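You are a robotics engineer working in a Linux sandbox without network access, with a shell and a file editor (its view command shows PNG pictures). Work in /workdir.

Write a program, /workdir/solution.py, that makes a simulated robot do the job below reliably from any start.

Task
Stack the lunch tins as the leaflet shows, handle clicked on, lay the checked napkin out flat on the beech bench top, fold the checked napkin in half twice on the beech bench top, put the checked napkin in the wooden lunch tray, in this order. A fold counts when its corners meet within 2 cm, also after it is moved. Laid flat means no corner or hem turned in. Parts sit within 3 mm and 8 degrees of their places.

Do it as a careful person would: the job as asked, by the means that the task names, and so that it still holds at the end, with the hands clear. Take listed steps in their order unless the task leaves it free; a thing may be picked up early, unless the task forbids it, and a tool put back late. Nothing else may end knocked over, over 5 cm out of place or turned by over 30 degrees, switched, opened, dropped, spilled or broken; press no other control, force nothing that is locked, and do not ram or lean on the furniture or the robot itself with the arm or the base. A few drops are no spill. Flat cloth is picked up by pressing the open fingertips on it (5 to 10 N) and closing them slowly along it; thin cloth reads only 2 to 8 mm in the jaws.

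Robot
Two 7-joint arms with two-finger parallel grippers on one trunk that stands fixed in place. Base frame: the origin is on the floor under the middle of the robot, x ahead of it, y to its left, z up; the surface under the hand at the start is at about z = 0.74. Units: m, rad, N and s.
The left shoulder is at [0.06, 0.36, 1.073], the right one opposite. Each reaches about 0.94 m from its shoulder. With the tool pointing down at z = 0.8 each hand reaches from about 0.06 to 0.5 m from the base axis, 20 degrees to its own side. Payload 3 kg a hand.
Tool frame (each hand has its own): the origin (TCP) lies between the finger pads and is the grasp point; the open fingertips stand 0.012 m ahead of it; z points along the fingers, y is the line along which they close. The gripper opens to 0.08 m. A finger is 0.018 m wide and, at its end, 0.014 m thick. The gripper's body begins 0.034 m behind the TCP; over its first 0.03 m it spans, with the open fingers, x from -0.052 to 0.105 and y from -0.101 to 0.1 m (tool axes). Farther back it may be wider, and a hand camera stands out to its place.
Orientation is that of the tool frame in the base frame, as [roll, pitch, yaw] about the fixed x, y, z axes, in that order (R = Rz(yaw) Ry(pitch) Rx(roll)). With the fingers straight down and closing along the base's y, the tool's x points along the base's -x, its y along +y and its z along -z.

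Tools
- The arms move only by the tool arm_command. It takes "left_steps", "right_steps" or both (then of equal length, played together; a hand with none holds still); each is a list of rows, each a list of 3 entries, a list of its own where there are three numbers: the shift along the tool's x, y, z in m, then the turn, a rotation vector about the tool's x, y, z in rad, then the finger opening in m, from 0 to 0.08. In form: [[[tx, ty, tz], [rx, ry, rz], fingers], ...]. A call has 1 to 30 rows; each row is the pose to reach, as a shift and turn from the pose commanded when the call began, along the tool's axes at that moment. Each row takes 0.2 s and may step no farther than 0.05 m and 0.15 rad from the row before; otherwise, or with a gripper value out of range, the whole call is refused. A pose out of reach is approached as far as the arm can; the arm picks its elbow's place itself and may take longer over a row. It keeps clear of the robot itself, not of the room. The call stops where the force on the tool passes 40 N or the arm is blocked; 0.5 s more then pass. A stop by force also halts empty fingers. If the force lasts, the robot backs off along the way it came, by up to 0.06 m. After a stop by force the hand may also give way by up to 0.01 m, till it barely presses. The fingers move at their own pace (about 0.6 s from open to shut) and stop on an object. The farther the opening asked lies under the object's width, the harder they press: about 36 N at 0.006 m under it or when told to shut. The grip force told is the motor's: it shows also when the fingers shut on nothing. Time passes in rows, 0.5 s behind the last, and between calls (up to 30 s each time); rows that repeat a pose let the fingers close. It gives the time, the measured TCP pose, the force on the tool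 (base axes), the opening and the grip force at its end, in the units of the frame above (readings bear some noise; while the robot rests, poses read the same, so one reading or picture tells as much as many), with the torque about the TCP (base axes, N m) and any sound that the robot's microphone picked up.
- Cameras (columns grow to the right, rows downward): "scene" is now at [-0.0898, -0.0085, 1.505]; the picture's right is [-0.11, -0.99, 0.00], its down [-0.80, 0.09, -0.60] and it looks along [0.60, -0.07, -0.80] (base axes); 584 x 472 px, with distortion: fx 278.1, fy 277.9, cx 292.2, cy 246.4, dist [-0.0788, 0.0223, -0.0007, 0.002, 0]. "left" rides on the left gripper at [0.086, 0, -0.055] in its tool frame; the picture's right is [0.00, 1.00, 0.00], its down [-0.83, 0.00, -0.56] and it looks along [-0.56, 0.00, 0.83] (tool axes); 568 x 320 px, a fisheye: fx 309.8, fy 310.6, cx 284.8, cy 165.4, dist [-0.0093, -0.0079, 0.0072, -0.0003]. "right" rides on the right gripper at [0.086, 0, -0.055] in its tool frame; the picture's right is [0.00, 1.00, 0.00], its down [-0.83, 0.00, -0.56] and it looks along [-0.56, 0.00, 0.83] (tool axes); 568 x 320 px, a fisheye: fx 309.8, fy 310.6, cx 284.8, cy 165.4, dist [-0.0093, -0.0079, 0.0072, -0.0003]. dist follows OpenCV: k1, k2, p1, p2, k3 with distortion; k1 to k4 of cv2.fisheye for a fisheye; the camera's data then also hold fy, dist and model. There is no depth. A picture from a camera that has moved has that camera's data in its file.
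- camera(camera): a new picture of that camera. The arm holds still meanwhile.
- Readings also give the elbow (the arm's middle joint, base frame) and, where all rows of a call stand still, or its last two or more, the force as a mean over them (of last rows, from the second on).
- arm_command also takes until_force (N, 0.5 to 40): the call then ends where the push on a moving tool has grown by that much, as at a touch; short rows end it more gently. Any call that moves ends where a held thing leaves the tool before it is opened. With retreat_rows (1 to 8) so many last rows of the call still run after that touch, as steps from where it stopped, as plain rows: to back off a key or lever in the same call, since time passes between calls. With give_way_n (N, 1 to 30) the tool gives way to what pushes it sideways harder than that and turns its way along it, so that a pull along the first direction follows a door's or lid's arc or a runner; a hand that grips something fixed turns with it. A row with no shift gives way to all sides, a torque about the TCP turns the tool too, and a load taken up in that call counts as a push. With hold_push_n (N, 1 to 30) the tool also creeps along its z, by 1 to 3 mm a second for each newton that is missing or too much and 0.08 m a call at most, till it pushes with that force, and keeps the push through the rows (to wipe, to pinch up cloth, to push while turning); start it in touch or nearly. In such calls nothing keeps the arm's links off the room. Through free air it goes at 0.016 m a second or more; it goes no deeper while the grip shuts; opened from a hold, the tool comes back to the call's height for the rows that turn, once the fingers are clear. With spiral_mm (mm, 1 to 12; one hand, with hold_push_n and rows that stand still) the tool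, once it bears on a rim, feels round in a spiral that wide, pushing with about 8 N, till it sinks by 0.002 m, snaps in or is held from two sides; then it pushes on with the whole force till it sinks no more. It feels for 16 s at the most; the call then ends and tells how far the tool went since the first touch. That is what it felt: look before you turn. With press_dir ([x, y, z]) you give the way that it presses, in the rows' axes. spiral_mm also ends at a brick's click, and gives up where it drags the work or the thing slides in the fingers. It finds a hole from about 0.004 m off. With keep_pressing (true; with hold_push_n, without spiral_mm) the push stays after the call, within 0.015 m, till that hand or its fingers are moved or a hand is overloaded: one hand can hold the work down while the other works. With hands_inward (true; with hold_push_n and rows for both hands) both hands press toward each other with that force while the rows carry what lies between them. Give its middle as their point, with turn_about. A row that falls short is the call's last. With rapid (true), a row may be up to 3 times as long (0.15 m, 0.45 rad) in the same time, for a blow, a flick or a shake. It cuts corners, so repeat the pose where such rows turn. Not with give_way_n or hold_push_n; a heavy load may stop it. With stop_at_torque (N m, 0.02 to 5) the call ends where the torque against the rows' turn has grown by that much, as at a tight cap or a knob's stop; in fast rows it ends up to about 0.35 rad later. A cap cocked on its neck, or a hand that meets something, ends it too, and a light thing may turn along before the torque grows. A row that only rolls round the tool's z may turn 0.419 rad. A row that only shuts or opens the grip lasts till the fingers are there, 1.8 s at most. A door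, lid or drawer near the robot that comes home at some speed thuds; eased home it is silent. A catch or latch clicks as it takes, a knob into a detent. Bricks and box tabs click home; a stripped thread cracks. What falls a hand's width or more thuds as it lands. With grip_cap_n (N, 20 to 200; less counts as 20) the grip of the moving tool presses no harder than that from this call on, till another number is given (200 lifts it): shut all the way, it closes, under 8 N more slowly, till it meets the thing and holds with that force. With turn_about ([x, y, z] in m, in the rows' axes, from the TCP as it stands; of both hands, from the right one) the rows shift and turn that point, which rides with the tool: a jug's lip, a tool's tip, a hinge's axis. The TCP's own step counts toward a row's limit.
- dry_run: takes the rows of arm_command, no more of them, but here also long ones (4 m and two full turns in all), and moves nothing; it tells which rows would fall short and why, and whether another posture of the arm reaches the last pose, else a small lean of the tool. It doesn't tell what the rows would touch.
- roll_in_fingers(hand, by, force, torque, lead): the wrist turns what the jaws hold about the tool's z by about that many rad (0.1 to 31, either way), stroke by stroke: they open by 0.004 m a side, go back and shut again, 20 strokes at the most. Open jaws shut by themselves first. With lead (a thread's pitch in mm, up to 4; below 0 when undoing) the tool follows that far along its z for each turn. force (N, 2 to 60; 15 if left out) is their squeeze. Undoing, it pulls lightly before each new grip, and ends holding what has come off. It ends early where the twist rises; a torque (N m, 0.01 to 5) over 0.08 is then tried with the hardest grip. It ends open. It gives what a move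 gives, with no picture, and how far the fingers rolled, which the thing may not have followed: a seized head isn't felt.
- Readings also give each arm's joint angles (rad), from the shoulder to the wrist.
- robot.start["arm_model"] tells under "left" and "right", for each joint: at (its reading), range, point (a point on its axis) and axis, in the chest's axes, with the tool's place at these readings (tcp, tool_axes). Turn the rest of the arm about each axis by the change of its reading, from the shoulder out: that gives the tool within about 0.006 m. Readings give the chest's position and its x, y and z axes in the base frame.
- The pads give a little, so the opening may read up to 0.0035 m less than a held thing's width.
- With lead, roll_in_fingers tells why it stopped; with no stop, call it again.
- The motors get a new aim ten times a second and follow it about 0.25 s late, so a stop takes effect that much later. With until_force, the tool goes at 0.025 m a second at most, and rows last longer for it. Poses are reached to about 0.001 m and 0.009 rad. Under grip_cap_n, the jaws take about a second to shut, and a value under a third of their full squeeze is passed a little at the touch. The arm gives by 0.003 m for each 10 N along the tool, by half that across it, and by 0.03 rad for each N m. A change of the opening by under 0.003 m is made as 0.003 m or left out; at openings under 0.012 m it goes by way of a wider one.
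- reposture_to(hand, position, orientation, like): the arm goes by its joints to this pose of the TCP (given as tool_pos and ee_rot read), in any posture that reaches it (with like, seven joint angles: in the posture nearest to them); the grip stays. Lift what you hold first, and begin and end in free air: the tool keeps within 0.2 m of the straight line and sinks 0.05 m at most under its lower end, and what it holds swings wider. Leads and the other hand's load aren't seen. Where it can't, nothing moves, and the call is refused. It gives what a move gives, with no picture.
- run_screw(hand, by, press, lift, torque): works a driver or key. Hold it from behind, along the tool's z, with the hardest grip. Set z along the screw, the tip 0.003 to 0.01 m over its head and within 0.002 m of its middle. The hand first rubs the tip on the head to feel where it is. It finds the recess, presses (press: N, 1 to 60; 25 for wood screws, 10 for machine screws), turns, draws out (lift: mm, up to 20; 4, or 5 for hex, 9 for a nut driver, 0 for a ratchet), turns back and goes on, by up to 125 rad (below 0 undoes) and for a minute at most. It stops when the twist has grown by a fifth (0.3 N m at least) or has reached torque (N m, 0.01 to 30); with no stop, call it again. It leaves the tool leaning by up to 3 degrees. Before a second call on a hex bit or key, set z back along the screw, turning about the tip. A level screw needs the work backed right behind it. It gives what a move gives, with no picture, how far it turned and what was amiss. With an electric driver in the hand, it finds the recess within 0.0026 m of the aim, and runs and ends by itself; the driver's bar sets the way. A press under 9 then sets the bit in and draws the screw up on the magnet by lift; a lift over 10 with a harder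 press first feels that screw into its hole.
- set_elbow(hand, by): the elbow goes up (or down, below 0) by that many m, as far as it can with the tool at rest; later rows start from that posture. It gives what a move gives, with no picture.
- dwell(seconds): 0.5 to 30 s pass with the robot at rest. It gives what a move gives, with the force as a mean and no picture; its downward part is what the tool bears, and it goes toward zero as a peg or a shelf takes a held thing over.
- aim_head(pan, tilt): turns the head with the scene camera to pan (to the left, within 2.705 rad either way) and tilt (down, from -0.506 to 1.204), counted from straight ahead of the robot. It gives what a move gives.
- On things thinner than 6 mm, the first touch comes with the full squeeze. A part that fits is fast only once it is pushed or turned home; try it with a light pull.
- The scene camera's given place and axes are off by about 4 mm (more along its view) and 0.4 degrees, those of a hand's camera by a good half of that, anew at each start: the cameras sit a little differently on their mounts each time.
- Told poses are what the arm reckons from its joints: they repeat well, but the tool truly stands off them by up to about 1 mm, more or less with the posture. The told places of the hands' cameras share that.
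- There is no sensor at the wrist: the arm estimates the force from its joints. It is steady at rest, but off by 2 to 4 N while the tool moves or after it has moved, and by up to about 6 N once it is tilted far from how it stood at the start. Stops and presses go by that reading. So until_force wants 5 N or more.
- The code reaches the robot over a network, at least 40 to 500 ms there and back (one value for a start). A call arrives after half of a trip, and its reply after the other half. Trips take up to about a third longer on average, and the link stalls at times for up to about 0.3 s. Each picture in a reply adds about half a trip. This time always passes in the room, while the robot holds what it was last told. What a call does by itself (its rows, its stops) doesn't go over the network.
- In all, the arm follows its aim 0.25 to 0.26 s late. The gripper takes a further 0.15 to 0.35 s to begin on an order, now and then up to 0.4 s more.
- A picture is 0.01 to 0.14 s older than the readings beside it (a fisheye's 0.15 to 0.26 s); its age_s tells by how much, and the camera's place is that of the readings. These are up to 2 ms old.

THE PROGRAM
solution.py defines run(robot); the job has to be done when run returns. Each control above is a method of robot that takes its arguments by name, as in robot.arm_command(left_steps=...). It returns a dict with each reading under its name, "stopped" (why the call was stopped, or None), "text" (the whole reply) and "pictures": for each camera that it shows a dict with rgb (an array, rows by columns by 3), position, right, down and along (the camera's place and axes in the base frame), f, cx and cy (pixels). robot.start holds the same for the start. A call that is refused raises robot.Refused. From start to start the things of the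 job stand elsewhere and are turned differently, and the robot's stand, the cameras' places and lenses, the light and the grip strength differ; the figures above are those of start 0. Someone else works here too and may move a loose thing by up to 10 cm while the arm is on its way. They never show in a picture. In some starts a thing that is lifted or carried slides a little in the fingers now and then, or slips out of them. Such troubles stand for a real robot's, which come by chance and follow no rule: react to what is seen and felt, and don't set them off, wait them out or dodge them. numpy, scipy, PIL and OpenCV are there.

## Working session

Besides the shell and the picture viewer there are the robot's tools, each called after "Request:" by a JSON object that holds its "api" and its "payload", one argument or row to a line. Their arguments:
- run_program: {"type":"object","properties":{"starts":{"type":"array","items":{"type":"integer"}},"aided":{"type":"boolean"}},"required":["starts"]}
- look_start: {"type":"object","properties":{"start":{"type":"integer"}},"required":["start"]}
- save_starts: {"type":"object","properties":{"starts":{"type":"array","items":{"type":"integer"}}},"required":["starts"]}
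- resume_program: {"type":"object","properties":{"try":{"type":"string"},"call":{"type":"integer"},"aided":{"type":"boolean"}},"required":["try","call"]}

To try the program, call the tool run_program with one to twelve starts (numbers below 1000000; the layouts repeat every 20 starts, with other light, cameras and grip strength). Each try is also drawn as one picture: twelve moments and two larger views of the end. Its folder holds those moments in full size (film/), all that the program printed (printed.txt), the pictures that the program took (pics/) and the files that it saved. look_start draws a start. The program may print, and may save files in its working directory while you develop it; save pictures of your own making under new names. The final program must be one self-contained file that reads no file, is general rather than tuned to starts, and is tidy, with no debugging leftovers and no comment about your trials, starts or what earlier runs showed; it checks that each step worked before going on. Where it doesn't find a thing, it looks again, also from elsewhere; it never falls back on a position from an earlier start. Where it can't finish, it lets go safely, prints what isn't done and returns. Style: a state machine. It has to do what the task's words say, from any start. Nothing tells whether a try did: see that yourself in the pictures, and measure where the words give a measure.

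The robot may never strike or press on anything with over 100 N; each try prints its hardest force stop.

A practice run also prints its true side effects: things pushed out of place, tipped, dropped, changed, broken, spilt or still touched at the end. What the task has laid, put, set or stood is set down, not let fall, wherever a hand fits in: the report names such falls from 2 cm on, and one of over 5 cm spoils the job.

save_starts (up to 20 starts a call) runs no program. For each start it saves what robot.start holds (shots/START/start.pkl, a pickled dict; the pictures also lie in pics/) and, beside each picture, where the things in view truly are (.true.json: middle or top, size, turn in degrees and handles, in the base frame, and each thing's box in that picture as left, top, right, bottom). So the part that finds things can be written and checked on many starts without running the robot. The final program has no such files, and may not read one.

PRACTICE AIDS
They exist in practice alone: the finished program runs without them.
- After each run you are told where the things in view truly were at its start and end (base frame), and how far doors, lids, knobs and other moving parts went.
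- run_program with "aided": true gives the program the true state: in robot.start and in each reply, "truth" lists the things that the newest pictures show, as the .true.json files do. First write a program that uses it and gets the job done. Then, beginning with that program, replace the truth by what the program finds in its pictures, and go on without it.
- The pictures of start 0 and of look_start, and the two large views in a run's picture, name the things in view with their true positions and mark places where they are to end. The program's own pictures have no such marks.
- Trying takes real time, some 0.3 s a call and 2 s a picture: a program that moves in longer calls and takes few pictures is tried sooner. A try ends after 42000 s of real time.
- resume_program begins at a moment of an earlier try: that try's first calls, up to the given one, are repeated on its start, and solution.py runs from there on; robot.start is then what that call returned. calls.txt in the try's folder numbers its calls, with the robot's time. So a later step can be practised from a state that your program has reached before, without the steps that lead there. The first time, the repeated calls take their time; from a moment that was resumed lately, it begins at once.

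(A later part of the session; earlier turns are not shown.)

```bash
cd /workdir; cat dev/p3_room.py dev/p6_clothsee.py dev/p8_tray.py
```

```text
# ---------------------------------------------------------------- the room

TRAY_HALF = 0.125
TRAY_FLOOR = 0.745
TRAY_TOP = 0.77
BOARD_HALF = 0.16
BOARD_Z = 0.752
HAND_BALLS = np.array([[0, y, -0.069, 0.035] for y in (-0.07, -0.035, 0, 0.035, 0.07)] + [
    [0, 0, -0.005, 0.02], [0, 0.03, -0.02, 0.015], [0, -0.03, -0.02, 0.015], [-0.033, 0, -0.056, 0.022],
    [0.05, 0, -0.065, 0.025], [0.086, 0, -0.06, 0.026], [0, 0, -0.16, 0.06]])


@dataclass(frozen=True)
class Square:
    centre: np.ndarray
    yaw: float
    half: float

    def gap(self, points):
        """Distances of points from the square, below 0 inside it."""
        way = heading(self.yaw)
        beyond = np.abs((points - self.centre) @ np.array([way, across(way)]).T) - self.half
        return np.linalg.norm(np.maximum(beyond, 0), axis=-1) + np.minimum(beyond.max(-1), 0)

    def rim(self):
        return rectangle(self.centre, self.yaw, 2 * self.half, 2 * self.half)


def rectangle(centre, angle, length, width):
    """Points along the sides of a rectangle whose length lies at an angle."""
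    a, b = heading(angle) * length / 2, across(heading(angle)) * width / 2
    corners = centre + np.array([a + b, a - b, -a - b, b - a, a + b])
    return np.vstack([np.linspace(p, q, 6, endpoint=False) for p, q in zip(corners, corners[1:])])


@dataclass
class Room:
    """The bench's near and right edges and what stands on it; posts are rows of x, y, radius and top."""
    near: float
    right: float
    board: Square
    tray: Square
    posts: np.ndarray

    def floor_gap(self, points, tray=True):
        """The least distance of points on the bench from its edges and from the things on it."""
        gaps = [points[:, 0] - self.near, points[:, 1] - self.right, self.board.gap(points),
                np.linalg.norm(points[:, None] - self.posts[:, :2], axis=-1) - self.posts[:, 2]]
        return min(gap.min() for gap in gaps + [self.tray.gap(points)] * tray)

    def level(self, xy):
        """The height of the surface at a place."""
        return BOARD_Z if self.board.gap(xy) < 0.03 else TRAY_FLOOR if self.tray.gap(xy) < 0 else BENCH_Z

    def clearance(self, pose):
        """How far a hand stays from the things that stand up from the bench."""
        balls = pose.point + HAND_BALLS[:, :3] @ pose.axes.T
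        beside = np.linalg.norm(balls[:, None, :2] - self.posts[:, :2], axis=-1) - self.posts[:, 2]
        posts = np.maximum(beside, balls[:, 2:] - self.posts[:, 3]).min(1, initial=1)
        walls = np.maximum(abs(self.tray.gap(balls[:, :2])), balls[:, 2] - TRAY_TOP + 0.008)
        return (np.minimum(posts, walls) - HAND_BALLS[:, 3]).min()

    def ease(self, poses):
        """The least margin that hands have to the limits of their arms and wrists, to things and to each other."""
        margins = [arm_gap(poses)] if len(poses) == 2 else []
        for hand, pose in poses.items():
            twist = SIDE[hand] * (pose.yaw - bearing(pose.point - SHOULDER[hand]))
            margins += [pose.reach(hand), 0.1 * min(1.9 - twist, twist + 3.45), self.clearance(pose)]
        return min(margins)


def find_square(plan, redness, half):
    """The square of that size which is redder along the inside of its sides than outside them, or None."""
    steps = np.arange(-round(1.5 * half / plan.cell), round(1.5 * half / plan.cell) + 1) * plan.cell
    grid = np.stack(np.meshgrid(steps, steps, indexing="ij"), -1)
    found = []
    for yaw in np.radians(np.arange(-45, 45, 2.5)):
        score = 0
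        for way in (heading(yaw + k * np.pi / 2) for k in range(4)):
            inside = (half - grid @ way) / 0.01
            kernel = inside * np.exp(-inside ** 2) * (abs(grid @ across(way)) < half - 0.01)
            score += np.clip(cv2.filter2D(np.float32(redness), -1, 2 * kernel / abs(kernel).sum()), -0.15, 0.15) / 4
        found.append((score.max(), Square(plan.xy.reshape(-1, 2)[score.argmax()], yaw, half)))
    score, square = max(found, key=lambda entry: entry[0])
    return square if score > 0.045 else None


def find_room(view):
    """The room as the head's camera shows it, or None."""
    plan = Plan(view, (0.62, -0.08), 0.78, BENCH_Z + 0.008, 0.004)
    x, y = np.moveaxis(plan.xy, -1, 0)
    redness, yellowness = chroma(cv2.GaussianBlur(plan.rgb, (0, 0), 0.8))
    middle = plan.seen & (np.hypot(x - 0.7, y + 0.15) < 0.25)
    red, yellow = np.median(redness[middle]), np.median(yellowness[middle])
    wood = plan.seen & (yellowness > 0.62 * yellow) & (redness > 0.4 * red)
    patch = largest_patch(plan.opened(wood, 0.012), middle)
    near = np.median(np.where(patch, x, np.inf).min(0)[patch.any(0)]) + 0.016
    right = np.median(np.where(patch, y, np.inf).min(1)[patch.any(1)][:150])
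    shade = np.where(wood | (redness > red), np.clip(redness - red, -0.1, 0.25), 0)
    tray = find_square(plan, shade, TRAY_HALF)
    board = tray and find_square(plan, shade * (tray.gap(plan.xy) > 0.04), BOARD_HALF)
    if not board:
        return None
    others = plan.seen & ~wood & (x > near + 0.02) & (x < near + 0.7) & (y > right + 0.02) & (y < right + 1.19)
    others = plan.opened(others & (board.gap(plan.xy) > 0.03) & (tray.gap(plan.xy) > 0.02), 0.008)
    labels, count = ndimage.label(plan.closed(others, 0.02))
    posts = [np.zeros((0, 4))]
    for thing in (labels == k + 1 for k in range(count)):
        napkin_or_arm = redness[thing].mean() > red or x[thing].min() < near + 0.04
        if not napkin_or_arm:
            depth = np.cumsum(thing, 0) * plan.cell
            height = np.minimum(0.02 + 1.4 * depth, 0.27 if thing.sum() * plan.cell ** 2 > 0.03 else 0.035)
            cells = np.dstack([x, y, np.full(x.shape, 0.018), BENCH_Z + height])
            posts.append(cells[::6, ::6][(thing & (depth < 0.2))[::6, ::6]])
    return Room(near, right, board, tray, np.vstack(posts))


# ---------------------------------------------------------------- seeing the napkin

NAPKIN = 0.352
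CHECKS = 24
CHECK = NAPKIN / CHECKS


@dataclass
class Corner:
    """A point of the napkin's outline; match tells how much the checks there look like one of its own corners."""
    tip: np.ndarray
    inward: np.ndarray
    angle: float
    flaw: float
    match: float = 0.0

    @property
    def grade(self):
        """About 1 for a corner of the napkin that lies flat, below 0.5 for other points."""
        return self.match - 0.8 * abs(self.angle - np.pi / 2) - 40 * max(self.flaw - 0.002, 0)

    def hem(self, side):
        """The direction of the hem that leaves the corner to the left (1) or right (-1) of its middle line."""
        return heading(bearing(self.inward) + side * self.angle / 2)


class Cloth:
    """The napkin as it shows in a plan."""

    def __init__(self, plan):
        self.plan = plan
        redness, yellowness = chroma(cv2.GaussianBlur(plan.rgb, (0, 0), 0.7))
        self.redness = redness
        self.mask = self._segment(redness, yellowness)
        self.area = self.mask.sum() * plan.cell ** 2
        self.middle = plan.xy[self.mask].mean(0) if self.area else None
        contours, _ = cv2.findContours(self.mask.astype(np.uint8), cv2.RETR_EXTERNAL, cv2.CHAIN_APPROX_NONE)
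        self.outline = self._evened(plan.place(contours[0][:, 0, ::-1])) if self.area > 4e-4 else np.zeros((0, 2))
        self.cut = plan.at(plan.grown(~np.pad(plan.seen[1:-1, 1:-1], 1), 0.004), self.outline) > 0
        self.corners = self._corners()

    def _segment(self, redness, yellowness):
        plan = self.plan
        tint = redness - 1.2 * yellowness
        wood = np.percentile(tint[plan.seen], 35) if plan.seen.any() else 0
        red = plan.opened(plan.seen & (tint > wood + 0.55) & (redness > 0.4), 0.0018)
        labels, count = ndimage.label(red)
        sizes = np.bincount(labels.ravel()) * plan.cell ** 2
        squares = red & (sizes < 4 * CHECK ** 2)[labels]
        core = largest_patch(plan.closed(squares, 0.016), squares / sizes[labels])
        if len(np.unique(labels[core & squares])) < 6:
            return np.zeros_like(core)
        core = largest_patch(plan.closed(red & plan.grown(core, 0.03), 0.014), core)
        paleness = np.minimum(redness, 0.3) - 1.2 * yellowness
        near = plan.grown(core, 1.7 * CHECK)
        around = plan.seen & plan.grown(near, 0.03) & ~near
        white = np.percentile(paleness[core], 25)
        floor = np.percentile(paleness[around], 50) if around.any() else wood
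        glare = (plan.rgb[..., 1] > 243) & (redness < 0.06) & ~plan.grown(core, 1.1 * CHECK)
        cloth = plan.seen & near & ~glare & (paleness > white - np.clip(0.42 * (white - floor), 0.06, 0.16))
        cloth = plan.opened(ndimage.binary_fill_holes(cloth | core), 0.003)
        return ndimage.binary_fill_holes(largest_patch(plan.closed(cloth, 0.008), core))

    @staticmethod
    def _evened(outline):
        """The outline with a point every 2 mm."""
        ring = np.vstack([outline, outline[:1]])
        run = np.r_[0, np.cumsum(np.linalg.norm(np.diff(ring, axis=0), axis=1))]
        return np.stack([np.interp(np.arange(0, run[-1], 0.002), run, ring[:, k]) for k in (0, 1)], -1)

    def _corners(self, arm=20):
        """Places where two fairly straight stretches of the outline meet in a point."""
        ring = self.outline
        if len(ring) < 4 * arm:
            return []
        chord = (np.roll(ring, arm, 0) + np.roll(ring, -arm, 0)) / 2
        sharpness = np.linalg.norm(chord - ring, axis=1) * (self.plan.at(self.mask, (chord + ring) / 2) > 0.5)
        peaks = (sharpness == ndimage.maximum_filter1d(sharpness, arm + 1, mode="wrap")) & (sharpness > 0.014)
        found = []
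        for i in np.flatnonzero(peaks):
            if self.cut[(i + np.arange(-arm // 2, arm // 2 + 1)) % len(ring)].any():
                continue
            sides = [ring[(i + way * np.arange(5, arm + 5)) % len(ring)] for way in (-1, 1)]
            lines = [fit_line(side) for side in sides]
            ways = [way * np.sign(way @ (middle - ring[i])) for middle, way in lines]
            tip = crossing(*lines)
            flaw = max(np.abs((side - tip) @ across(way)).max() for side, way in zip(sides, ways))
            if dist(tip, ring[i]) > 0.018:
                tip, flaw = ring[i], flaw + 0.01
            inward = unit(ways[0] + ways[1])
            found.append(Corner(tip, inward, np.arccos(np.clip(ways[0] @ ways[1], -1, 1)), flaw,
                                self._corner_match(tip, inward)))
        return found

    def _likeness(self, points, u, v):
        """Best correlation, over small shifts, of the picture with the checks at check coordinates u and v."""
        shifts = np.array([[x, y] for x in (-1, 0, 1) for y in (-1, 0, 1)]) * 0.003
        seen = np.minimum(self.plan.at(self.redness, points + shifts[:, None]), 0.8)
        stripes = np.array([((u + i) % 2 < 1) * 1.0 + ((v + j) % 2 < 1) for i in (0, 1) for j in (0, 1)])
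        seen, checks = [(m - m.mean(1)[:, None]) / (m.std(1)[:, None] + 1e-6) for m in (seen, stripes ** 2)]
        return (checks @ seen.T / len(u)).max(1)

    def _corner_match(self, tip, inward):
        u, v = np.mgrid[0.25:3:0.5, 0.25:3:0.5].reshape(2, -1)
        ways = [heading(bearing(inward) - np.pi / 4 + twist) for twist in (-0.1, 0, 0.1)]
        return max(self._likeness(tip + CHECK * (np.outer(u, w) + np.outer(v, across(w))), u, v).max() for w in ways)

    def lies_flat_along(self, corner, side):
        """How well the checks show in the strip along one hem of a corner."""
        u, v = np.mgrid[0.25:3.5:0.5, 0.25:2:0.5].reshape(2, -1)
        way = corner.hem(side)
        return self._likeness(corner.tip + CHECK * (np.outer(u, way) - side * np.outer(v, across(way))), u, v).max()

    def edge_at(self, spot, inward, leeway=0.025):
        """The spot moved along a line onto the outline, or None where the outline does not show there."""
        depth, aside = (self.outline - spot) @ inward, (self.outline - spot) @ across(inward)
        here = (abs(depth) < leeway) & (abs(aside) < 0.012) & ~self.cut
        return spot + inward * np.percentile(depth[here], 20) if here.sum() > 5 else None

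    def phase(self, spot, way, breadth=1.75):
        """How far, as an angle, a spot lies along a way behind the beginning of a red stripe; breadth is in checks."""
        t, s = np.mgrid[-1.875:2:0.25, -breadth:breadth:8j].reshape(2, -1)
        seen = self.plan.at(self.redness, spot + CHECK * (np.outer(t, way) + np.outer(s, across(way))))
        return np.angle(1j * seen @ np.exp(-1j * np.pi * t))

    def bend(self, a, b):
        """How far the outline strays from the straight line between two of its points."""
        i, j = sorted(int(np.argmin(np.linalg.norm(self.outline - p, axis=1))) for p in (a, b))
        stretches = self.outline[i:j + 1], np.vstack([self.outline[j:], self.outline[:i + 1]])
        return np.abs((min(stretches, key=len) - a) @ across(unit(b - a))).max()

    def hems(self):
        """Pairs of the napkin's own corners that have one hem between them, the neatest first."""
        found = []
        for a, b in combinations([k for k in self.corners if k.grade > 0.35], 2):
            way = unit(b.tip - a.tip)
            same_side = (a.inward @ across(way)) * (b.inward @ across(way)) > 0.2
            if same_side and min(a.inward @ way, -b.inward @ way) > 0.35 and 0.3 < dist(a.tip, b.tip) < 0.37:
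                fault = abs(dist(a.tip, b.tip) - NAPKIN) + 0.5 * self.bend(a.tip, b.tip)
                found.append((fault - 0.03 * min(a.grade, b.grade), a, b))
        return [(a, b) for _, a, b in sorted(found, key=lambda entry: entry[0])]

    def quad(self):
        """The corners of the four-sided figure that fits the outline, in order round it, or None."""
        if len(self.outline) < 80 or self.cut.mean() > 0.1:
            return None
        box = cv2.boxPoints(cv2.minAreaRect(self.outline.astype(np.float32))).astype(float)
        lines = []
        for a, b in zip(box, np.roll(box, -1, 0)):
            along = (self.outline - a) @ unit(b - a) / dist(a, b)
            side = self.outline[(abs(along - 0.5) < 0.4) & (abs((self.outline - a) @ across(unit(b - a))) < 0.035)]
            if len(side) < 15:
                return None
            lines.append(fit_line(side))
        return np.array([crossing(lines[k - 1], lines[k]) for k in range(4)])

    def flatness(self):
        """How well the worst part shows the checks of the open napkin, and how much its worst corner or hem lacks."""
        quad = self.quad()
        if quad is None or self.area < 0.9 * NAPKIN ** 2:
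            return 0.0, NAPKIN
        blocks = []
        for i, j in np.mgrid[:CHECKS:4, :CHECKS:4].reshape(2, -1).T:
            u, v = np.mgrid[i + 0.25:i + 4:0.5, j + 0.25:j + 4:0.5].reshape(2, -1)
            s, t = u / CHECKS, v / CHECKS
            blocks.append(self._likeness(np.stack([(1 - s) * (1 - t), s * (1 - t), s * t, (1 - s) * t], -1) @ quad, u, v))
        rim = np.vstack([np.linspace(a, b, 24) for a, b in zip(quad, np.roll(quad, -1, 0))])
        gaps = np.linalg.norm(rim[:, None] - self.outline, axis=-1).min(1)
        return np.min(blocks, 0).max(), gaps.max()


# ---------------------------------------------------------------- moving the tray

ASIDE = {hand: Pose(vec(0.45, 0.5 * SIDE[hand], 1.15), -0.5 * SIDE[hand]) for hand in HANDS}


def step_aside(arms):
    """Both hands up and out of the head's view."""
    arms.follow({hand: [arms.pose[hand].at_height(max(arms.pose[hand].point[2], 1.0)), ASIDE[hand]] for hand in HANDS}, leeway=1)


class Tray:
    """Slides the tray over the bench with the right hand on its far wall."""

    def __init__(self, arms, room):
        self.arms, self.room = arms, room
        self.home = None
        self.parking = Square(vec(room.near + 0.185, room.right + 0.14), 0.0, TRAY_HALF)

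    def locate(self):
        room = self.room
        for distance in (0.4, 0.48, 0.4):
            view = viewpoint(vec(room.tray.centre + (0.015, 0), BENCH_Z), distance, 0.0, 0.13).within_reach("right")
            self.arms.travel({"right": view}, room, leeway=0.2)
            tray = find_tray(self.arms.look("right"), room.tray.centre, 0.13)
            if tray:
                room.tray = tray
                return
            step_aside(self.arms)
            room.tray = (find_room(self.arms.look("scene")) or room).tray
        raise Trouble("the tray is not to be seen")

    @staticmethod
    def grip(tray, opening, up=0.0):
        return Pose(vec(tray.centre + heading(tray.yaw) * 0.1225, TRAY_TOP + 0.002 + up), tray.yaw + np.pi / 2, opening)

    def take(self):
        arms = self.arms
        for _ in range(3):
            self.locate()
            tray = self.room.tray
            arms.travel({"right": self.grip(tray, 0.03, 0.08)}, self.room)
            arms.go("right", self.grip(tray, 0.03, 0.018))
            if not arms.play(arms.rows({"right": [self.grip(tray, 0.03)]}, 0.05), until_force=9):
                arms.play({"right": [self.grip(tray, 0.0)]}, grip_cap_n=40)
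                if 0.0025 < arms.width("right") < 0.012:
                    self.home = self.home or tray
                    return
            self.let_go()
        raise Trouble("the tray was not caught")

    def let_go(self):
        pose = self.arms.measured("right").but(opening=0.02)
        self.arms.go("right", pose, pose, pose, pose.shifted(z=0.08), leeway=1)

    def slide(self, goal):
        """Along the bench's near side, round the things farther back."""
        self.take()
        start = self.room.tray
        nearer, farther = sorted((start, goal), key=lambda tray: tray.centre[0])
        corner = replace(farther, centre=vec(nearer.centre[0], farther.centre[1]))
        try:
            self.arms.go("right", self.grip(corner, 0.0), self.grip(goal, 0.0), speed=0.15)
            if self.arms.width("right") < 0.0025:
                raise Trouble("the tray slipped")
            self.room.tray = goal
        finally:
            self.let_go()

    def stands_at(self, place):
        tray = self.room.tray
        return dist(tray.centre, place.centre) < 0.025 and abs(nearest_angle(tray.yaw - place.yaw, 0, np.pi / 2)) < 0.15
```

```bash
cd /workdir; cat dev/p9_job.py dev/dbg.py dev/x_29.py dev/x_30.py dev/x_room.py dev/build.sh dev/lg.sh dev/ed.py; cat dev/t_mock.py
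```

```text
# ---------------------------------------------------------------- the job

class Job:
    """The state machine: each state is a method that does one step, checks it, and names the next state."""

    TRIES = {"look_round": 4, "stack_tins": 24, "flatten": 12}
    CLOTH_STEPS = "flatten", "fold_once", "fold_twice", "fill_tray", "check"
    TASKS = ("the tins are not stacked with the handle clicked on", "the napkin is not laid out flat",
             "the napkin is not folded twice", "the napkin is not in the tray", "the tray is not back in its place")

    def __init__(self, robot):
        self.robot, self.arms = robot, Arms(robot)
        self.room = self.tins = self.tray = self.napkin = self.cloth = None
        self.visits = {}
        self.done = 0

    def look_round(self):
        self.robot.aim_head(pan=(0.0, -0.15, 0.15, 0.0)[self.visits["look_round"] - 1], tilt=0.9)
        step_aside(self.arms)
        self.room = find_room(self.arms.look("scene"))
        if not self.room:
            return "look_round"
        self.tins, self.tray = Tins(self.arms, self.room), Tray(self.arms, self.room)
        return "stack_tins"

    def stack_tins(self):
        self.tins.survey()
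        if PARTS[self.tins.top] is not GRIP:
            self.tins.add()
            return "stack_tins"
        self.done = 1
        self.napkin = Napkin(self.arms, self.room)
        return "park_tray"

    def park_tray(self):
        self.arms.travel({"left": self.napkin.rest}, self.room, leeway=0.2)
        if self.tray.home is None or not self.tray.stands_at(self.tray.parking):
            self.tray.slide(self.tray.parking)
        return "flatten"

    def flatten(self):
        self.done = 1
        self.cloth = self.napkin.flatten()
        self.done = 2
        return "fold_once"

    def fold_once(self):
        self.cloth = self.napkin.fold_once(self.cloth)
        return "fold_twice"

    def fold_twice(self):
        self.napkin.fold_twice(self.cloth)
        self.done = 3
        return "fetch_tray"

    def fetch_tray(self):
        self.tray.slide(self.napkin.berth)
        return "fill_tray"

    def fill_tray(self):
        self.napkin.put_in_tray(1)
        self.done = 4
        return "return_tray"

    def return_tray(self):
        self.tray.slide(self.tray.home)
        self.tray.locate()
        return "check" if self.tray.stands_at(self.tray.home) else "return_tray"

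    def check(self):
        self.napkin.check_in_tray()
        self.done = 5
        return "finish"

    def recover(self, state):
        """Free the hands after a step that did not work."""
        if state == "stack_tins" and self.tins.carrying:
            self.tins.set_down()
        if state in self.CLOTH_STEPS:
            self.napkin.let_go()

    def finish(self):
        if self.tray and self.tray.home and not self.tray.stands_at(self.tray.home):
            step_aside(self.arms)
            self.tray.slide(self.tray.home)
        step_aside(self.arms)

    def attempt(self, action, *arguments):
        """Do something again till nothing stops it, three times at the most."""
        for _ in range(3):
            with suppress(Trouble, self.robot.Refused):
                return action(*arguments)

    def run(self):
        state = "look_round"
        while state != "finish":
            self.visits[state] = self.visits.get(state, 0) + 1
            if self.visits[state] > self.TRIES.get(state, 14):
                break
            try:
                log('##', state, self.arms.reading["t"])
                state = getattr(self, state)()
            except (Trouble, self.robot.Refused) as trouble:
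                print(f"{state}: {str(trouble)[:70]}")
                log('TROUBLE', str(trouble)[:100], [l[:150] for l in self.arms.reading['text'].split('\n') if 'reach' in l])
                self.attempt(self.recover, state)
                if state in self.CLOTH_STEPS:
                    state = "park_tray"
        self.attempt(self.finish)
        print("done" if self.done == len(self.TASKS) else "not done: " + "; ".join(self.TASKS[self.done:]))


def run(robot):
    Job(robot).run()


# ---- development only
import os, pickle
START=int(os.getcwd().split('start')[-1].split('_')[0]) if 'start' in os.getcwd().split('/')[-1] else 0
def log(*a):
    with open('log.txt','a') as f: print(*[np.round(x,4).tolist() if isinstance(x,(np.ndarray,float)) else x for x in a],file=f)
LIMIT=[1e9]
class Quit(Exception): pass
class Spy:
    def __init__(s,robot):
        s.r=robot; s.start=robot.start; s.Refused=robot.Refused; s.last=robot.start; s.n=0; s.truth={t['name']:t for t in robot.start.get('truth',[])}; s.calls=0; s.cloth=0
    def __getattr__(s,name):
        def call(**k):
            if s.last.get('t',0)>LIMIT[0]: print('time limit'); raise Quit()
            r=getattr(s.r,name)(**k); s.calls+=1
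            if 'hold_push_n' in k and s.cloth: log('   [%d t=%.0f] press'%(s.calls,r['t']),[(h[0],round(r[h+'_gripper_width']*1000,1),round(r[h+'_tool_pos'][2]*1000-740,1),round(r[h+'_wrist_force'][2])) for h in HANDS if h+'_steps' in k])
            if 't' in r: s.last=r
            if r.get('stopped'): log('   [%d t=%.1f] %s'%(s.calls,s.last['t'],r['stopped'][:90]))
            if name=='camera':
                import inspect
                fn=[f.function for f in inspect.stack()[1:6] if not f.function.startswith(('look','<','view','glance'))][0]
                for t in r.get('truth',[]): s.truth[t['name']]=t
                d=dict(r); d['readings']={a:b for a,b in s.last.items() if a not in('pictures','truth')}
                pickle.dump(d,open('%03d_%s.pkl'%(s.calls,fn),'wb'))
                t=next((t for t in r.get('truth',[]) if 'napkin' in t['name']),None)
                if t and s.cloth:
                    c=np.array(t['own_corners']); 
                    line='%s open %.2f top %.3f'%(fn,t['lies_open'],t['top_z'])+' '+str(np.int32(c*1000-[0,0,741]).tolist()).replace(' ','')
                    d=sorted(dist(a,b) for a,b in combinations(c,2))
                    if t['lies_open']<0.56: line+=' S%d'%(d[-1]*1000) if d[-1]<0.12 else ' P%d,%d'%(d[0]*1000,d[1]*1000)
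                    if line!=getattr(s,'line',0): log('   [%d t=%.1f] '%(s.calls,s.last['t'])+line)
                    s.line=line
            return r
        return call
class TNapkin(Napkin):
    spy=0
    def press(s,grips,inward=None,force=8):
        super().press(grips,inward,force)
        if s.spy and 'left' in grips: s.pinched()
    def pinched(s): s.arms.look('scene')
    def hoist(s,lay):
        super().hoist(lay)
        if s.spy:
            s.arms.look('scene')
            if lay.length<0.15: s.hung()
    def hung(s):
        if s.spy==1: s.arms.look('left'); s.arms.look('right'); s.spy=2
class NapJob(Job):
    def stack_tins(s):
        s.tins.survey(); s.robot.cloth=1; s.done=1; s.napkin=TNapkin(s.arms,s.room); return 'park_tray'
    def flatten(s):
        s.napkin.spy=0; r=super().flatten(); s.napkin.spy=1; return r
    def fold_twice(s):
        super().fold_twice()
        for f in (0,0,1) if K&1 else (0,1,0):
            log('REHANG',f); s.napkin.even_out(f)
        return 'fetch_tray'
    def fill_tray(s):
        s.napkin.put_in_tray(K//2%2); raise Quit()
STARTS=[0,1,2,3,5,6,8,10,11,12,16,17]
def run(robot):
    global K,STAGGER,HEM_MARGIN,RIDGE2,RIDGE2_FORCE
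    K=STARTS.index(START%20); LIMIT[0]=400
    STAGGER,HEM_MARGIN,RIDGE2,RIDGE2_FORCE=[(0,.025,.06,8),(0.005,.006,.05,8),(0,.016,.05,5)][K%3]
    log('variant',STAGGER,HEM_MARGIN,RIDGE2,RIDGE2_FORCE)
    try: NapJob(Spy(robot)).run()
    except Quit: pass
class TNapkin(Napkin):
    def hoist(s,lay):
        super().hoist(lay); s.arms.look('scene')
def run(robot):
    r=Spy(robot); r.cloth=1; arms=Arms(r); room=ROOM
    k=TNapkin(arms,room); tray=Tray(arms,room); tray.home=room.tray; room.tray=tray.parking
    k.folds=[across(heading(np.radians(150)))]; k.last_seen=vec(.565,-.12)
    try:
        cloth=k.folded(NAPKIN,HALF); k.fold_twice(cloth)
    except Trouble as e: log('TROUBLE',e)
ROOM=Room(0.2080,-0.6400,Square(vec(0.4080,0.3640),0.044,0.160),Square(vec(0.3760,-0.3560),-0.087,0.125),np.array([[0.584, -0.5, 0.018, 0.771], [0.584, -0.428, 0.018, 0.771], [0.608, -0.476, 0.018, 0.775], [0.632, -0.524, 0.018, 0.775], [0.632, -0.452, 0.018, 0.775], [0.656, -0.5, 0.018, 0.775], [0.656, -0.428, 0.018, 0.775], [0.68, -0.452, 0.018, 0.775], [0.704, -0.452, 0.018, 0.775], [0.728, -0.452, 0.018, 0.775], [0.656, 0.508, 0.018, 0.771], [0.68, 0.388, 0.018, 0.782], [0.68, 0.46, 0.018, 0.799], [0.704, 0.22, 0.018, 0.766], [0.704, 0.292, 0.018, 0.782], [0.704, 0.364, 0.018, 0.805], [0.704, 0.436, 0.018, 0.827], [0.704, 0.508, 0.018, 0.838], [0.728, 0.148, 0.018, 0.777], [0.728, 0.22, 0.018, 0.799], [0.728, 0.292, 0.018, 0.816], [0.728, 0.364, 0.018, 0.838], [0.728, 0.436, 0.018, 0.861], [0.728, 0.508, 0.018, 0.872], [0.752, 0.124, 0.018, 0.805], [0.752, 0.196, 0.018, 0.827], [0.752, 0.268, 0.018, 0.844], [0.752, 0.388, 0.018, 0.883], [0.752, 0.46, 0.018, 0.9], [0.752, 0.532, 0.018, 0.855], [0.776, 0.148, 0.018, 0.844], [0.776, 0.22, 0.018, 0.866], [0.776, 0.292, 0.018, 0.883], [0.776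, 0.412, 0.018, 0.922], [0.776, 0.484, 0.018, 0.939], [0.8, 0.1, 0.018, 0.861], [0.8, 0.172, 0.018, 0.889], [0.8, 0.244, 0.018, 0.906], [0.8, 0.316, 0.018, 0.928], [0.8, 0.388, 0.018, 0.95], [0.8, 0.46, 0.018, 0.967], [0.8, 0.532, 0.018, 0.922], [0.824, 0.172, 0.018, 0.922], [0.824, 0.244, 0.018, 0.939], [0.824, 0.316, 0.018, 0.962], [0.824, 0.388, 0.018, 0.984], [0.824, 0.46, 0.018, 1.001], [0.824, 0.532, 0.018, 0.956], [0.848, 0.172, 0.018, 0.956], [0.848, 0.244, 0.018, 0.973], [0.848, 0.316, 0.018, 0.995], [0.848, 0.388, 0.018, 1.01], [0.848, 0.46, 0.018, 1.01], [0.872, 0.148, 0.018, 0.978], [0.872, 0.22, 0.018, 1.001], [0.872, 0.292, 0.018, 1.01], [0.872, 0.364, 0.018, 0.978], [0.896, 0.148, 0.018, 1.01], [0.896, 0.22, 0.018, 1.01], [0.336, 0.334, 0.008, 0.914], [0.342, 0.222, 0.008, 0.914], [0.339, 0.278, 0.048, 0.917]]))
#!/bin/bash
# build.sh extra files...  -> solution.py
cd /workdir/dev; cat p[0-9]*.py "$@" > ../solution.py; python3 -m py_compile ../solution.py && wc -l ../solution.py
#!/bin/bash
r=$1; shift
for s in "$@"; do echo "== $s"; cat /workdir/runs/${r}_start$s/log.txt | grep -v -E "${SKIP:-refine|strips|apex ease}" | sed -e 's/^ *//' -e 's/ t=\([0-9]*\)\.[0-9]\]/ \1]/' -e "s/[()']//g" -e 's/, /,/g' -e 's/ top 0\./ ^/' | cut -c1-${W:-150}; done
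import re
class Ed:
    def __init__(s,f): s.f='/workdir/dev/'+f; s.s=open(s.f).read()
    def sub(s,a,b,n=1):
        assert s.s.count(a)==n,(s.s.count(a),a); s.s=s.s.replace(a,b); return s
    def method(s,name,new):
        m=re.search(r'(    @(staticmethod|property)\n)?    def %s\(.*?(?=\n    (def |@|# ---)|\n\n(def |class |# ---|@)|\Z)'%name,s.s,re.S)
        s.s=s.s[:m.start()]+(new.strip('\n')+'\n' if new else '')+s.s[m.end()+(not new):]; return s
    def func(s,name,new):
        m=re.search(r'^def %s\(.*?(?=\n\n(def |class |# ---|@)|\Z)'%name,s.s,re.S|re.M)
        s.s=s.s[:m.start()]+new.strip('\n')+'\n'+s.s[m.end():]; return s
    def save(s): open(s.f,'w').write(s.s)
from tl import *
import tl,time
def log(*a): print(*[np.round(x,3).tolist() if isinstance(x,(np.ndarray,float)) else x for x in a]) if VERB else 0
tl.log=log; VERB=len(sys.argv)>2
class Robot:
    class Refused(Exception): pass
    def __init__(s,start): s.start=start; s.r=dict(start); s.t=0
    def arm_command(s,left_steps=None,right_steps=None,**k):
        for h,st in (('left',left_steps),('right',right_steps)):
            if not st: continue
            assert len(st)<=30
            p=np.array([[0,0,0]]+[q[0] for q in st]); R=Rotation.from_rotvec([[0,0,0]]+[q[1] for q in st])
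            assert np.linalg.norm(np.diff(p,axis=0),axis=1).max()<=0.0501,(h,np.linalg.norm(np.diff(p,axis=0),axis=1).max())
            assert (R[:-1].inv()*R[1:]).magnitude().max()<=0.1501; assert all(0<=q[2]<=0.08 for q in st)
            A=Rotation.from_euler('xyz',s.r[h+'_ee_rot']); s.r[h+'_tool_pos']=s.r[h+'_tool_pos']+A.apply(p[-1]); s.r[h+'_ee_rot']=(A*R[-1]).as_euler('xyz'); s.r[h+'_gripper_width']=max(st[-1][2],0.0026)
            n=len(st)
        assert not(left_steps and right_steps) or len(left_steps)==len(right_steps)
        s.t+=n*.2+.6; s.r.update(stopped=None,text='',t=s.t); return dict(s.r)
class FV:
    clear=None
    def __init__(s,st): s.st=st
    def sample(s,p,image=0):
        if image is None: return np.ones(p.shape[:2])
        c,a,L,W=s.st; u=(p[...,:2]-c)@heading(a)+L/2; v=(p[...,:2]-c)@across(heading(a))+W/2
        k=(u//CHECK%2+v//CHECK%2).astype(int); col=np.array([[235,232,228],[220,165,160],[170,30,35]])[k]
        return np.where(((u>0)&(u<L)&(v>0)&(v<W))[...,None],col,[215,175,115])
class N(Napkin):
    def glance(s,hand,at,half,cell=0.0012): return Cloth(Plan(FV(s.st),at,half,0.742,cell))
    def draw_out(s,t):
        near,way=super().draw_out(t); s.st=(near+way*0.2,bearing(way)+np.pi/4,.352,.352); return near,way
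    def lay(s,lay,hands=HANDS):
        super().lay(lay,hands); L=lay.length
        s.st=(lay.middle,lay.angle,.352,.352) if L>.3 else (lay.middle+lay.way*.05,lay.angle+np.pi/4,.33,.33) if L>.2 else (lay.middle,lay.angle,.352,.176) if L>.154 else (lay.middle,lay.angle,.176,.176)
for n in map(int,sys.argv[1].split(',')):
    st=pickle.load(open('../shots/%d/start.pkl'%n,'rb')); rb=Robot(st); arms=Arms(rb); t0=time.time()
    room=find_room(View(st['pictures']['scene'])); T={t['name']:t for t in __import__('json').load(open(glob.glob('../shots/%d/pics/*scene*.true.json'%n)[0]))['things']}
    c=T['green lunch carrier']; b=upright(c['centre'][:2],.752,np.radians(c['yaw']))
    room.posts=np.vstack([room.posts]+[vec(e[:2],.008,.914) for e in b.place(RODS)]+[vec(b.point[:2],.048,.917)])
    step_aside(arms); k=N(arms,room); room.tray=Tray(arms,room).parking; k.st=(k.site,.3,.15,.2)
    try:
        cl=k.flatten(); a=rb.t; k.lay_again(cl); cl=k.look(); cl=k.fold_once(cl); k.fold_twice(cl); k.even_out(0); k.even_out(1); room.tray=k.berth; k.put_in_tray(n%2); k.let_go()
        print(n,'ok',round(a),round(rb.t),'cpu',round(time.time()-t0))
    except Trouble as e: import traceback; print(n,e,[f.name for f in traceback.extract_tb(e.__traceback__)])
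```

```bash
cd /workdir; for s in 0 1 2 3 5 6 8 10 11 12 16 17; do echo "== $s"; grep -E "^##|TROUBLE|flat\?|span|folded \[" runs/029_start$s/log.txt | sed -e 's/^ *//' | cut -c1-70 | tr '\n' '|' | cut -c1-900; echo; done
```

```text
== 0
## look_round 0.0|## stack_tins 4.2|## park_tray 16.9|## flatten 34.0|flat? 0.1928 0.0 0.352 0|span 0.2674|span 0.3909|flat? 0.9789 0.8621 0.0061 4|## fold_once 140.5|folded [-2, 1, 1, -1] 1.0069|## fold_twice 170.9|folded [52, 45, 1, 78] 1.3265|TROUBLE the fold is not neat []|## park_tray 210.6|## flatten 211.3|flat? 0.3275 0.0 0.352 0|span 0.3767|flat? 0.2694 0.0 0.352 0|span 0.2712|span 0.3833|

== 1
## look_round 0.0|## stack_tins 3.3|## park_tray 16.2|## flatten 33.5|flat? 0.208 0.0 0.352 0|span 0.4058|flat? 0.7425 0.0 0.352 1|flat? 0.8767 0.0 0.352 1|flat? 0.8661 0.0 0.352 1|flat? 0.8542 0.0 0.352 1|flat? 1.0357 0.9808 0.0091 4|## fold_once 240.1|folded [5, 2, 11, 2] 1.0433|## fold_twice 267.5|folded [59, 39, 61, 85] 1.4372|TROUBLE the fold is not neat []|## park_tray 306.6|## flatten 307.4|flat? 0.3535 0.0 0.352 0|span 0.3889|TROUBLE the left hand fell short ['left hand out of reach, approached |## park_tray 367.5|## flatten 368.4|flat? 0.2093 0.0 0.352 0|span 0.2357|

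== 2
## look_round 0.0|## stack_tins 4.1|## park_tray 16.9|## flatten 37.2|flat? 0.1919 0.0 0.352 0|span 0.3042|span 0.2533|span 0.2327|TROUBLE no opposite corners were caught []|## park_tray 130.4|## flatten 131.4|flat? 0.193 0.0 0.352 0|TROUBLE stopped in row 4 (right hand): the force on the tool passed it|## park_tray 154.4|## flatten 155.3|flat? 0.1959 0.0 0.352 0|TROUBLE the napkin's far end is not to be seen []|## park_tray 197.6|## flatten 199.3|flat? 0.1495 0.0 0.352 0|TROUBLE the napkin's far end is not to be seen []|## park_tray 240.3|## flatten 241.3|flat? 0.1825 0.0 0.352 0|span 0.3128|span 0.3688|flat? 0.4623 0.0 0.352 0|TROUBLE stopped in row 4 (right hand): the force on the tool passed it|## park_tray 363.1|## flatten 364.0|flat? 0.4625 0.0 0.352 0|TROUBLE stopped in row 4 (right hand): the force on the tool passed it|## park_tray 385.2|## flatten 386.2|flat? 0.4626 0.0 0.352 0

== 3
## look_round 0.0|## stack_tins 3.9|## park_tray 17.7|## flatten 38.3|flat? 0.1949 0.0 0.352 0|span 0.3971|flat? 0.4342 0.0 0.352 0|TROUBLE the napkin was not caught []|## park_tray 164.3|## flatten 165.4|flat? 0.4313 0.0 0.352 0|span 0.4034|flat? 0.8102 0.0 0.352 1|flat? 0.9713 0.7956 0.0219 2|flat? 0.9723 0.866 0.0225 0|span 0.3709|span 0.3302|

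== 5
## look_round 0.0|## stack_tins 4.0|## park_tray 17.0|## flatten 36.4|flat? 0.1996 0.0 0.352 0|span 0.4165|flat? 0.9911 0.9333 0.0094 4|## fold_once 110.9|folded [6, -6, 8, 3] 1.0078|## fold_twice 140.4|folded [97, 7, 54, -1] 1.3385|TROUBLE the fold is not neat []|## park_tray 183.7|## flatten 184.7|flat? 0.3274 0.0 0.352 0|span 0.2927|span 0.3649|flat? 0.4584 0.0 0.352 0|span 0.4345|flat? 0.4983 0.0 0.352 0|

== 6
## look_round 0.0|## stack_tins 3.5|## park_tray 15.9|## flatten 33.2|flat? 0.2041 0.0 0.352 0|span 0.4075|flat? 0.9769 0.8295 0.0098 4|## fold_once 105.9|folded [0, -1, 0, 2] 1.0097|## fold_twice 133.8|folded [42, 30, 35, 40] 1.2988|TROUBLE the fold is not neat []|## park_tray 174.8|## flatten 175.6|flat? 0.3254 0.0 0.352 0|span 0.4031|flat? 0.9473 0.2268 0.0152 4|flat? 0.9829 0.25 0.0104 4|flat? 0.9532 -0.0934 0.0157 4|flat? 0.9969 0.8866 0.0172 4|## fold_once 359.8|folded [6, 0, 5, 2] 1.029|## fold_twice 389.2|

== 8
## look_round 0.0|## stack_tins 4.3|## park_tray 28.8|## flatten 49.8|flat? 0.2 0.0 0.352 0|span 0.4054|flat? 0.9758 0.6488 0.0074 4|## fold_once 133.4|folded [-5, 0, 3, 0] 1.0017|## fold_twice 166.8|folded [17, 19, 25, 74] 1.2723|TROUBLE the fold is not neat []|## park_tray 216.9|## flatten 218.1|flat? 0.3142 0.0 0.352 0|span 0.4049|flat? 0.6202 0.0 0.352 1|flat? 0.983 0.6982 0.0106 4|## fold_once 348.2|folded [-3, 0, 5, 2] 1.0173|## fold_twice 383.2|

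== 10
## look_round 0.0|## stack_tins 3.5|## park_tray 16.0|## flatten 32.4|flat? 0.1915 0.0 0.352 0|span 0.4076|flat? 0.9826 0.7796 0.0103 4|## fold_once 103.0|folded [0, 2, 4, -8] 0.9931|## fold_twice 128.5|folded [73, -4, 50, 70] 1.3737|TROUBLE the fold is not neat []|## park_tray 167.6|## flatten 168.4|flat? 0.3377 0.0 0.352 0|span 0.388|flat? 0.8872 0.0 0.352 3|span 0.4199|flat? 0.9393 0.0198 0.03 2|span 0.3878|flat? 0.7094 0.0 0.352 1|

== 11
## look_round 0.0|## stack_tins 4.5|## park_tray 16.4|## flatten 35.2|flat? 0.1979 0.0 0.352 0|span 0.4052|flat? 0.9513 0.0351 0.0291 0|span 0.4069|flat? 0.975 0.0484 0.0169 3|span 0.4101|flat? 1.0054 0.9088 0.0105 4|## fold_once 287.1|folded [6, 2, 11, 0] 1.0395|## fold_twice 314.6|folded [67, 30, 47, 67] 1.3848|TROUBLE the fold is not neat []|## park_tray 356.6|## flatten 357.5|flat? 0.3408 0.0 0.352 0|span 0.3867|

== 12
## look_round 0.0|## stack_tins 4.4|## park_tray 17.3|## flatten 36.9|flat? 0.1582 0.0 0.352 0|span 0.324|span 0.2151|span 0.3946|flat? 0.9685 0.668 0.0055 4|## fold_once 165.1|folded [-11, 0, 0, -1] 0.9856|## fold_twice 193.8|folded [16, 8, 22, 23] 1.1504|TROUBLE the left hand fell short ['left hand out of reach, approached |## park_tray 264.9|## flatten 268.1|flat? 0.1862 0.0 0.352 0|span 0.2974|span 0.3131|span 0.3333|TROUBLE stopped in row 16 (left hand): the force on the tool passed it|## park_tray 397.9|## flatten 400.8|

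== 16
## look_round 0.0|## stack_tins 3.5|## park_tray 15.5|## flatten 33.2|flat? 0.1819 0.0 0.352 0|span 0.3875|flat? 0.4446 0.0 0.352 0|span 0.3673|span 0.356|flat? 0.906 0.0537 0.0063 4|flat? 0.9131 0.0267 0.0046 4|flat? 0.9439 0.168 0.0227 4|flat? 0.9361 0.0428 0.0185 2|flat? 1.0219 0.9144 0.0079 4|## fold_once 341.2|folded [5, -3, 21, 6] 1.0455|## fold_twice 371.6|

== 17
## look_round 0.0|## stack_tins 4.1|## park_tray 17.1|## flatten 37.7|flat? 0.1964 0.0 0.352 0|span 0.3928|flat? 0.9754 0.3793 0.0126 2|flat? 1.0017 0.9413 0.0104 4|## fold_once 154.8|folded [0, 1, 4, 0] 1.0168|## fold_twice 185.9|TROUBLE stopped in row 9 (left hand): the arm was blocked; the command|## park_tray 217.2|## flatten 220.4|flat? 0.1673 0.0 0.352 0|TROUBLE the napkin's far end is not to be seen []|## park_tray 262.9|## flatten 264.7|flat? 0.1306 0.0 0.352 0|TROUBLE the napkin's far end is not to be seen []|## park_tray 308.0|## flatten 309.8|flat? 0.1334 0.0 0.352 0|TROUBLE the napkin's far end is not to be seen []|## park_tray 350.1|## flatten 351.9|flat? 0.1636 0.0 0.352 0|span 0.2671|
```

```bash
cd /workdir; cat dev/tl.py dev/t_raw.py; cat runs/032_start10/log.txt | cut -c1-200; cat dev/x_33.py; cat runs/033_start10/log.txt | cut -c1-160 | head -60
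```

```text
import sys,pickle,glob,os
src=''.join(open('/workdir/dev/'+f).read() for f in sorted(os.listdir('/workdir/dev')) if f.startswith('p') and f[1].isdigit())
def log(*a): print(np.round(a[-1],2),end=' ')
exec(compile(src,'parts','exec'))
def load(f):
    r=pickle.load(open(f,'rb')); cam,pic=next(iter(r['pictures'].items())); v=View(pic)
    if cam!='scene' and 'readings' in r:
        q=r['readings']; v.hide_fingers(np.array(q[cam+'_tool_pos']),Rotation.from_euler('xyz',q[cam+'_ee_rot']).as_matrix(),q[cam+'_gripper_width'])
    return v,r
def truth(r,key):
    return next((t for t in r.get('truth',[]) if key in t['name']),None)
def canvas(P,sc=1):
    im=P.rgb[::-1,::-1,::-1].astype(np.uint8).copy(); im[~P.seen[::-1,::-1]]//=3
    im=cv2.resize(im,None,fx=sc,fy=sc); n=P.rgb.shape[0]
    return im,lambda xy:np.int32(np.round((n-1-(np.asarray(xy)[...,:2]-P.origin)[...,::-1]/P.cell+0.5)*sc-0.5))
def sheet(ims,cols,out='/workdir/dev/a.png'):
    H=max(i.shape[0] for i in ims); W=max(i.shape[1] for i in ims)
    ims=[cv2.copyMakeBorder(i,0,H-i.shape[0],0,W-i.shape[1],0) for i in ims]
    while len(ims)%cols: ims.append(ims[0]*0)
    cv2.imwrite(out,np.vstack([np.hstack(ims[i:i+cols]) for i in range(0,len(ims),cols)]))
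def draw_cloth(f,half=0.25,cell=0.0015,sc=1):
    v,r=load(f); t=truth(r,'napkin'); c=t['centre'] if t else v.place+v.axes[2]*(0.74-v.place[2])/v.axes[2][2]
    P=Plan(v,c,half,0.742,cell); C=Cloth(P); im,px=canvas(P,sc)
    if len(C.outline): cv2.polylines(im,[px(C.outline)],True,(255,0,0))
    for p,q in C.hems(): cv2.line(im,px(p.tip+p.inward*.02),px(q.tip+q.inward*.02),(0,255,255),2)
    for k in C.corners:
        cv2.line(im,px(k.tip),px(k.tip+k.inward*0.03),(0,160,0),2); cv2.putText(im,'%d/%.0f'%(k.match*100,k.grade*100),px(k.tip-k.inward*0.015)-[20,0],0,.4,(0,0,0))
    fl=C.flatness()
    t=truth(r,'napkin')
    if t:
        for q in t['own_corners']: cv2.circle(im,px(q),3,(255,0,255),-1 if q[2]<0.746 else 1)
    cv2.putText(im,f.split('start')[-1][:-4]+' %.2f f%.2f g%.0f T%.2f'%(C.area/NAPKIN**2,fl[0],fl[1]*1000,t['lies_open'] if t else 0),(3,12),0,.45,(0,255,0))
    return im
def crop(f,key='napkin',half=90,size=334):
    v,r=load(f); t=truth(r,key); cx,cy=np.int32(v.project(t['centre'])) if t else (292,200)
    im=cv2.copyMakeBorder(v.rgb[...,::-1],half,half,half,half,0)[cy:cy+2*half,cx:cx+2*half]
    im=cv2.resize(im,(size,size),interpolation=cv2.INTER_CUBIC); cv2.putText(im,f.split('start')[-1][:-4],(3,12),0,.45,(0,255,0)); return im
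def overlay(v,items,box=None,sc=3):
    im=cv2.resize(v.rgb[...,::-1],None,fx=sc,fy=sc,interpolation=cv2.INTER_CUBIC); allp=[]
    for shape,fr in items:
        pts,ways=fr.place(shape[:,:3]),shape[:,3:6]@fr.axes.T
        sides=np.cross(ways,pts-v.place); sides/=np.linalg.norm(sides,axis=1,keepdims=True); st=(sides@fr.axes[:,2:])**2; sides*=np.sqrt(shape[:,6:7]**2*(1-st)+shape[:,7:]**2*st)/2
        for e in (pts+sides,pts-sides):
            for p in (v.project(e)+0.5)*sc-0.5: cv2.circle(im,np.int32(p*16),16,(0,255,0),-1,cv2.LINE_AA,4); allp.append(p)
    lo=np.int32(np.clip(np.min(allp,0)-15,0,None)); hi=np.int32(np.max(allp,0)+15)
    return np.ascontiguousarray(im[lo[1]:hi[1],lo[0]:hi[0]][::-1,::-1])
def true_frame(r,key,z=None):
    t=truth(r,key); return upright(t['centre'][:2],t['foot_top_z'][1] if z is None else z,np.radians(t['yaw']))
def diff(a,b):
    return np.round((a.point-b.point)*1000,1).tolist(),np.round(np.degrees(Rotation.from_matrix(a.axes@b.axes.T).as_rotvec()),1).tolist()
STAND=(0.02,0.02,0.003,1e-5,1e-5,0.2); HELD=(0.005,0.005,0.005,0.05,0.05,0.05)
from tl import *
# usage: t_raw.py cols scale files(pkl)
ims=[]
for f in sys.argv[3:]:
    v,r=load(f); im=v.rgb[::-1,::-1,::-1] if v.fisheye else v.rgb[...,::-1]
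    im=cv2.resize(im,None,fx=float(sys.argv[2]),fy=float(sys.argv[2]),interpolation=cv2.INTER_CUBIC); cv2.putText(im,f.split('start')[-1][:-4],(3,14),0,.5,(0,255,0)); ims.append(im)
sheet(ims,int(sys.argv[1]))
  berth [0.53, -0.325] 0.2 0.0102
   [2 t=129.6] folded open 0.50 top 0.759 [[759,-118,2],[761,-124,2],[455,43,0],[453,53,1]] P6,10
folded [-1, 1, 3, -8] 0.9875
   [4 t=133.6] astride open 0.50 top 0.759 [[759,-118,2],[761,-124,2],[455,43,0],[453,53,1]] P6,10
  border left -0.046 0.9297
  border right -0.5038 -0.3473
   [7 t=139] press [('r', 45.0, 15.7, 9)]
   [8 t=138.7] fold_twice open 0.49 top 0.759 [[749,-130,2],[751,-135,3],[453,28,0],[452,38,1]] P5,10
  hem [12.7915, 15.9419] -3.5648
   [10 t=142] press [('l', 44.6, 13.9, 8)]
   [11 t=142.3] fold_twice open 0.49 top 0.759 [[748,-131,2],[750,-136,3],[453,28,0],[452,38,1]] P5,10
   [12 t=145] press [('r', 45.0, 16.2, 1)]
   [12 t=144.6] stopped in row 8 (left hand): the arm was blocked (arm near the other arm); the commanded 
   [13 t=144.6] fold_twice open 0.49 top 0.759 [[749,-131,2],[751,-136,3],[453,28,0],[451,38,1]] P5,10
   [14 t=148] press [('l', 2.9, 13.8, 9), ('r', 1.8, 15.8, 13)]
   [16 t=148.7] fold_twice open 0.43 top 0.795 [[731,-123,2],[733,-128,3],[481,23,0],[483,32,1]] P5,9
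  plan [0.545, -0.015] 121.4056 -1 0.0209
   [18 t=153.1] hoist open 0.07 top 0.936 [[365,-47,22],[362,-51,21],[356,-55,22],[339,-61,21]] S29
   [24 t=165.5] folded open 0.27 top 0.767 [[432,-5,0],[427,-15,0],[429,-12,0],[424,-12,2]] S11
folded [4, 1, 7, 0] 1.0421
def run(robot):
    r=Spy(robot); arms=Arms(r); room=ROOM
    k=Napkin(arms,room); tray=Tray(arms,room); room.tray=tray.parking
    k.folds=[across(heading(np.radians(150)))]; k.last_seen=vec(.565,-.12)
    cloth=k.folded(NAPKIN,HALF)
    spine, hem = sorted((k.quad + np.roll(k.quad, -1, 0))[::2] / 2, key=lambda middle: -middle @ k.folds[0])
    n=unit(spine-hem); al=across(n); grips,S,H=k.crosswise(hem,n)
    arms.go(S,ASIDE[S],leeway=1)
    C=lambda:np.array(r.truth['checked napkin']['own_corners'])[:,:2]
    for at,lap,force,slow in [(0,8,10,0),(5,25,10,0),(-5,25,22,0),(0,4,10,0),(5,8,22,0),(-5,25,10,1),(0,8,5,0),(5,13,10,0),(-5,8,10,0)]:
        g=grips[H].shifted(*al*at*CHECK)
        arms.travel({H:g.shifted(z=0.07)},room)
        close=k.glance(H,g.point[:2],0.07,0.0006); c0=C()
        e=[close.edge_at(g.point[:2]+al*by,n) for by in (-.03,.03)]
        if any(x is None for x in e): log('no edge'); continue
        g=g.but(point=vec(np.mean(e,0)+n*(lap/1000-0.009),0))
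        k.touch_down(H,g)
        arms.play({H:[arms.pose[H]]*5},hold_push_n=force,keep_pressing=True); z0=arms.pose[H].point[2]; f0=arms.force(H)[2]
        arms.look(H); p=arms.pose[H]
        shut=[p.but(opening=o) for o in np.repeat(np.arange(0.042,0.011,-0.003),2)] if slow else []
        arms.play({H:[p]*2+shut+[p.but(opening=0.0)]},hold_push_n=force,grip_cap_n=25)
        arms.look(H); c1=C()
        log('at',at,'lap',lap,'F',force,'slow',slow,'z %.1f %.1f f %.0f w %.1f'%(z0*1000-752.5,arms.pose[H].point[2]*1000-752.5,f0,arms.width(H)*1000),np.int32((c1-c0)@al*1000).tolist(),'edge',np.int32([(x-hem)@n*1000 for x in e]).tolist())
        p=arms.pose[H]
        arms.play({H:[p]*2+[p.but(opening=0.045)]},hold_push_n=force)
        arms.look(H); log('     back',np.int32((C()-c1)@al*1000).tolist())
  berth [0.53, -0.325] 0.2 0.0102
folded [-1, 1, 3, -8] 0.9877
at 0 lap 8 F 10 slow 0 z 1.1 1.3 f 10 w 2.9 [-17, -17, 20, 25] edge [-3, -1]
     back [17, 16, -16, -17]
at 5 lap 25 F 10 slow 0 z 1.7 1.8 f 9 w 2.5 [-25, -23, 17, 18] edge [-3, -1]
     back [21, 20, 0, 0]
at -5 lap 25 F 22 slow 0 z 1.4 1.4 f 19 w 2.9 [0, 0, 23, 17] edge [-11, -10]
     back [0, 0, -21, -19]
at 0 lap 4 F 10 slow 0 z 1.1 1.3 f 12 w 1.8 [-19, -11, 20, 54] edge [-13, -9]
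     back [0, 0, -22, -24]
at 5 lap 8 F 22 slow 0 z 1.2 1.2 f 23 w 2.2 [-16, -4, 0, -1] edge [-11, -22]
     back [22, 0, 0, 0]
no edge
at 0 lap 8 F 5 slow 0 z 1.4 1.3 f 4 w 4.3 [-15, -15, 15, 20] edge [-13, -19]
     back [17, 17, -19, -23]
no edge
no edge
```

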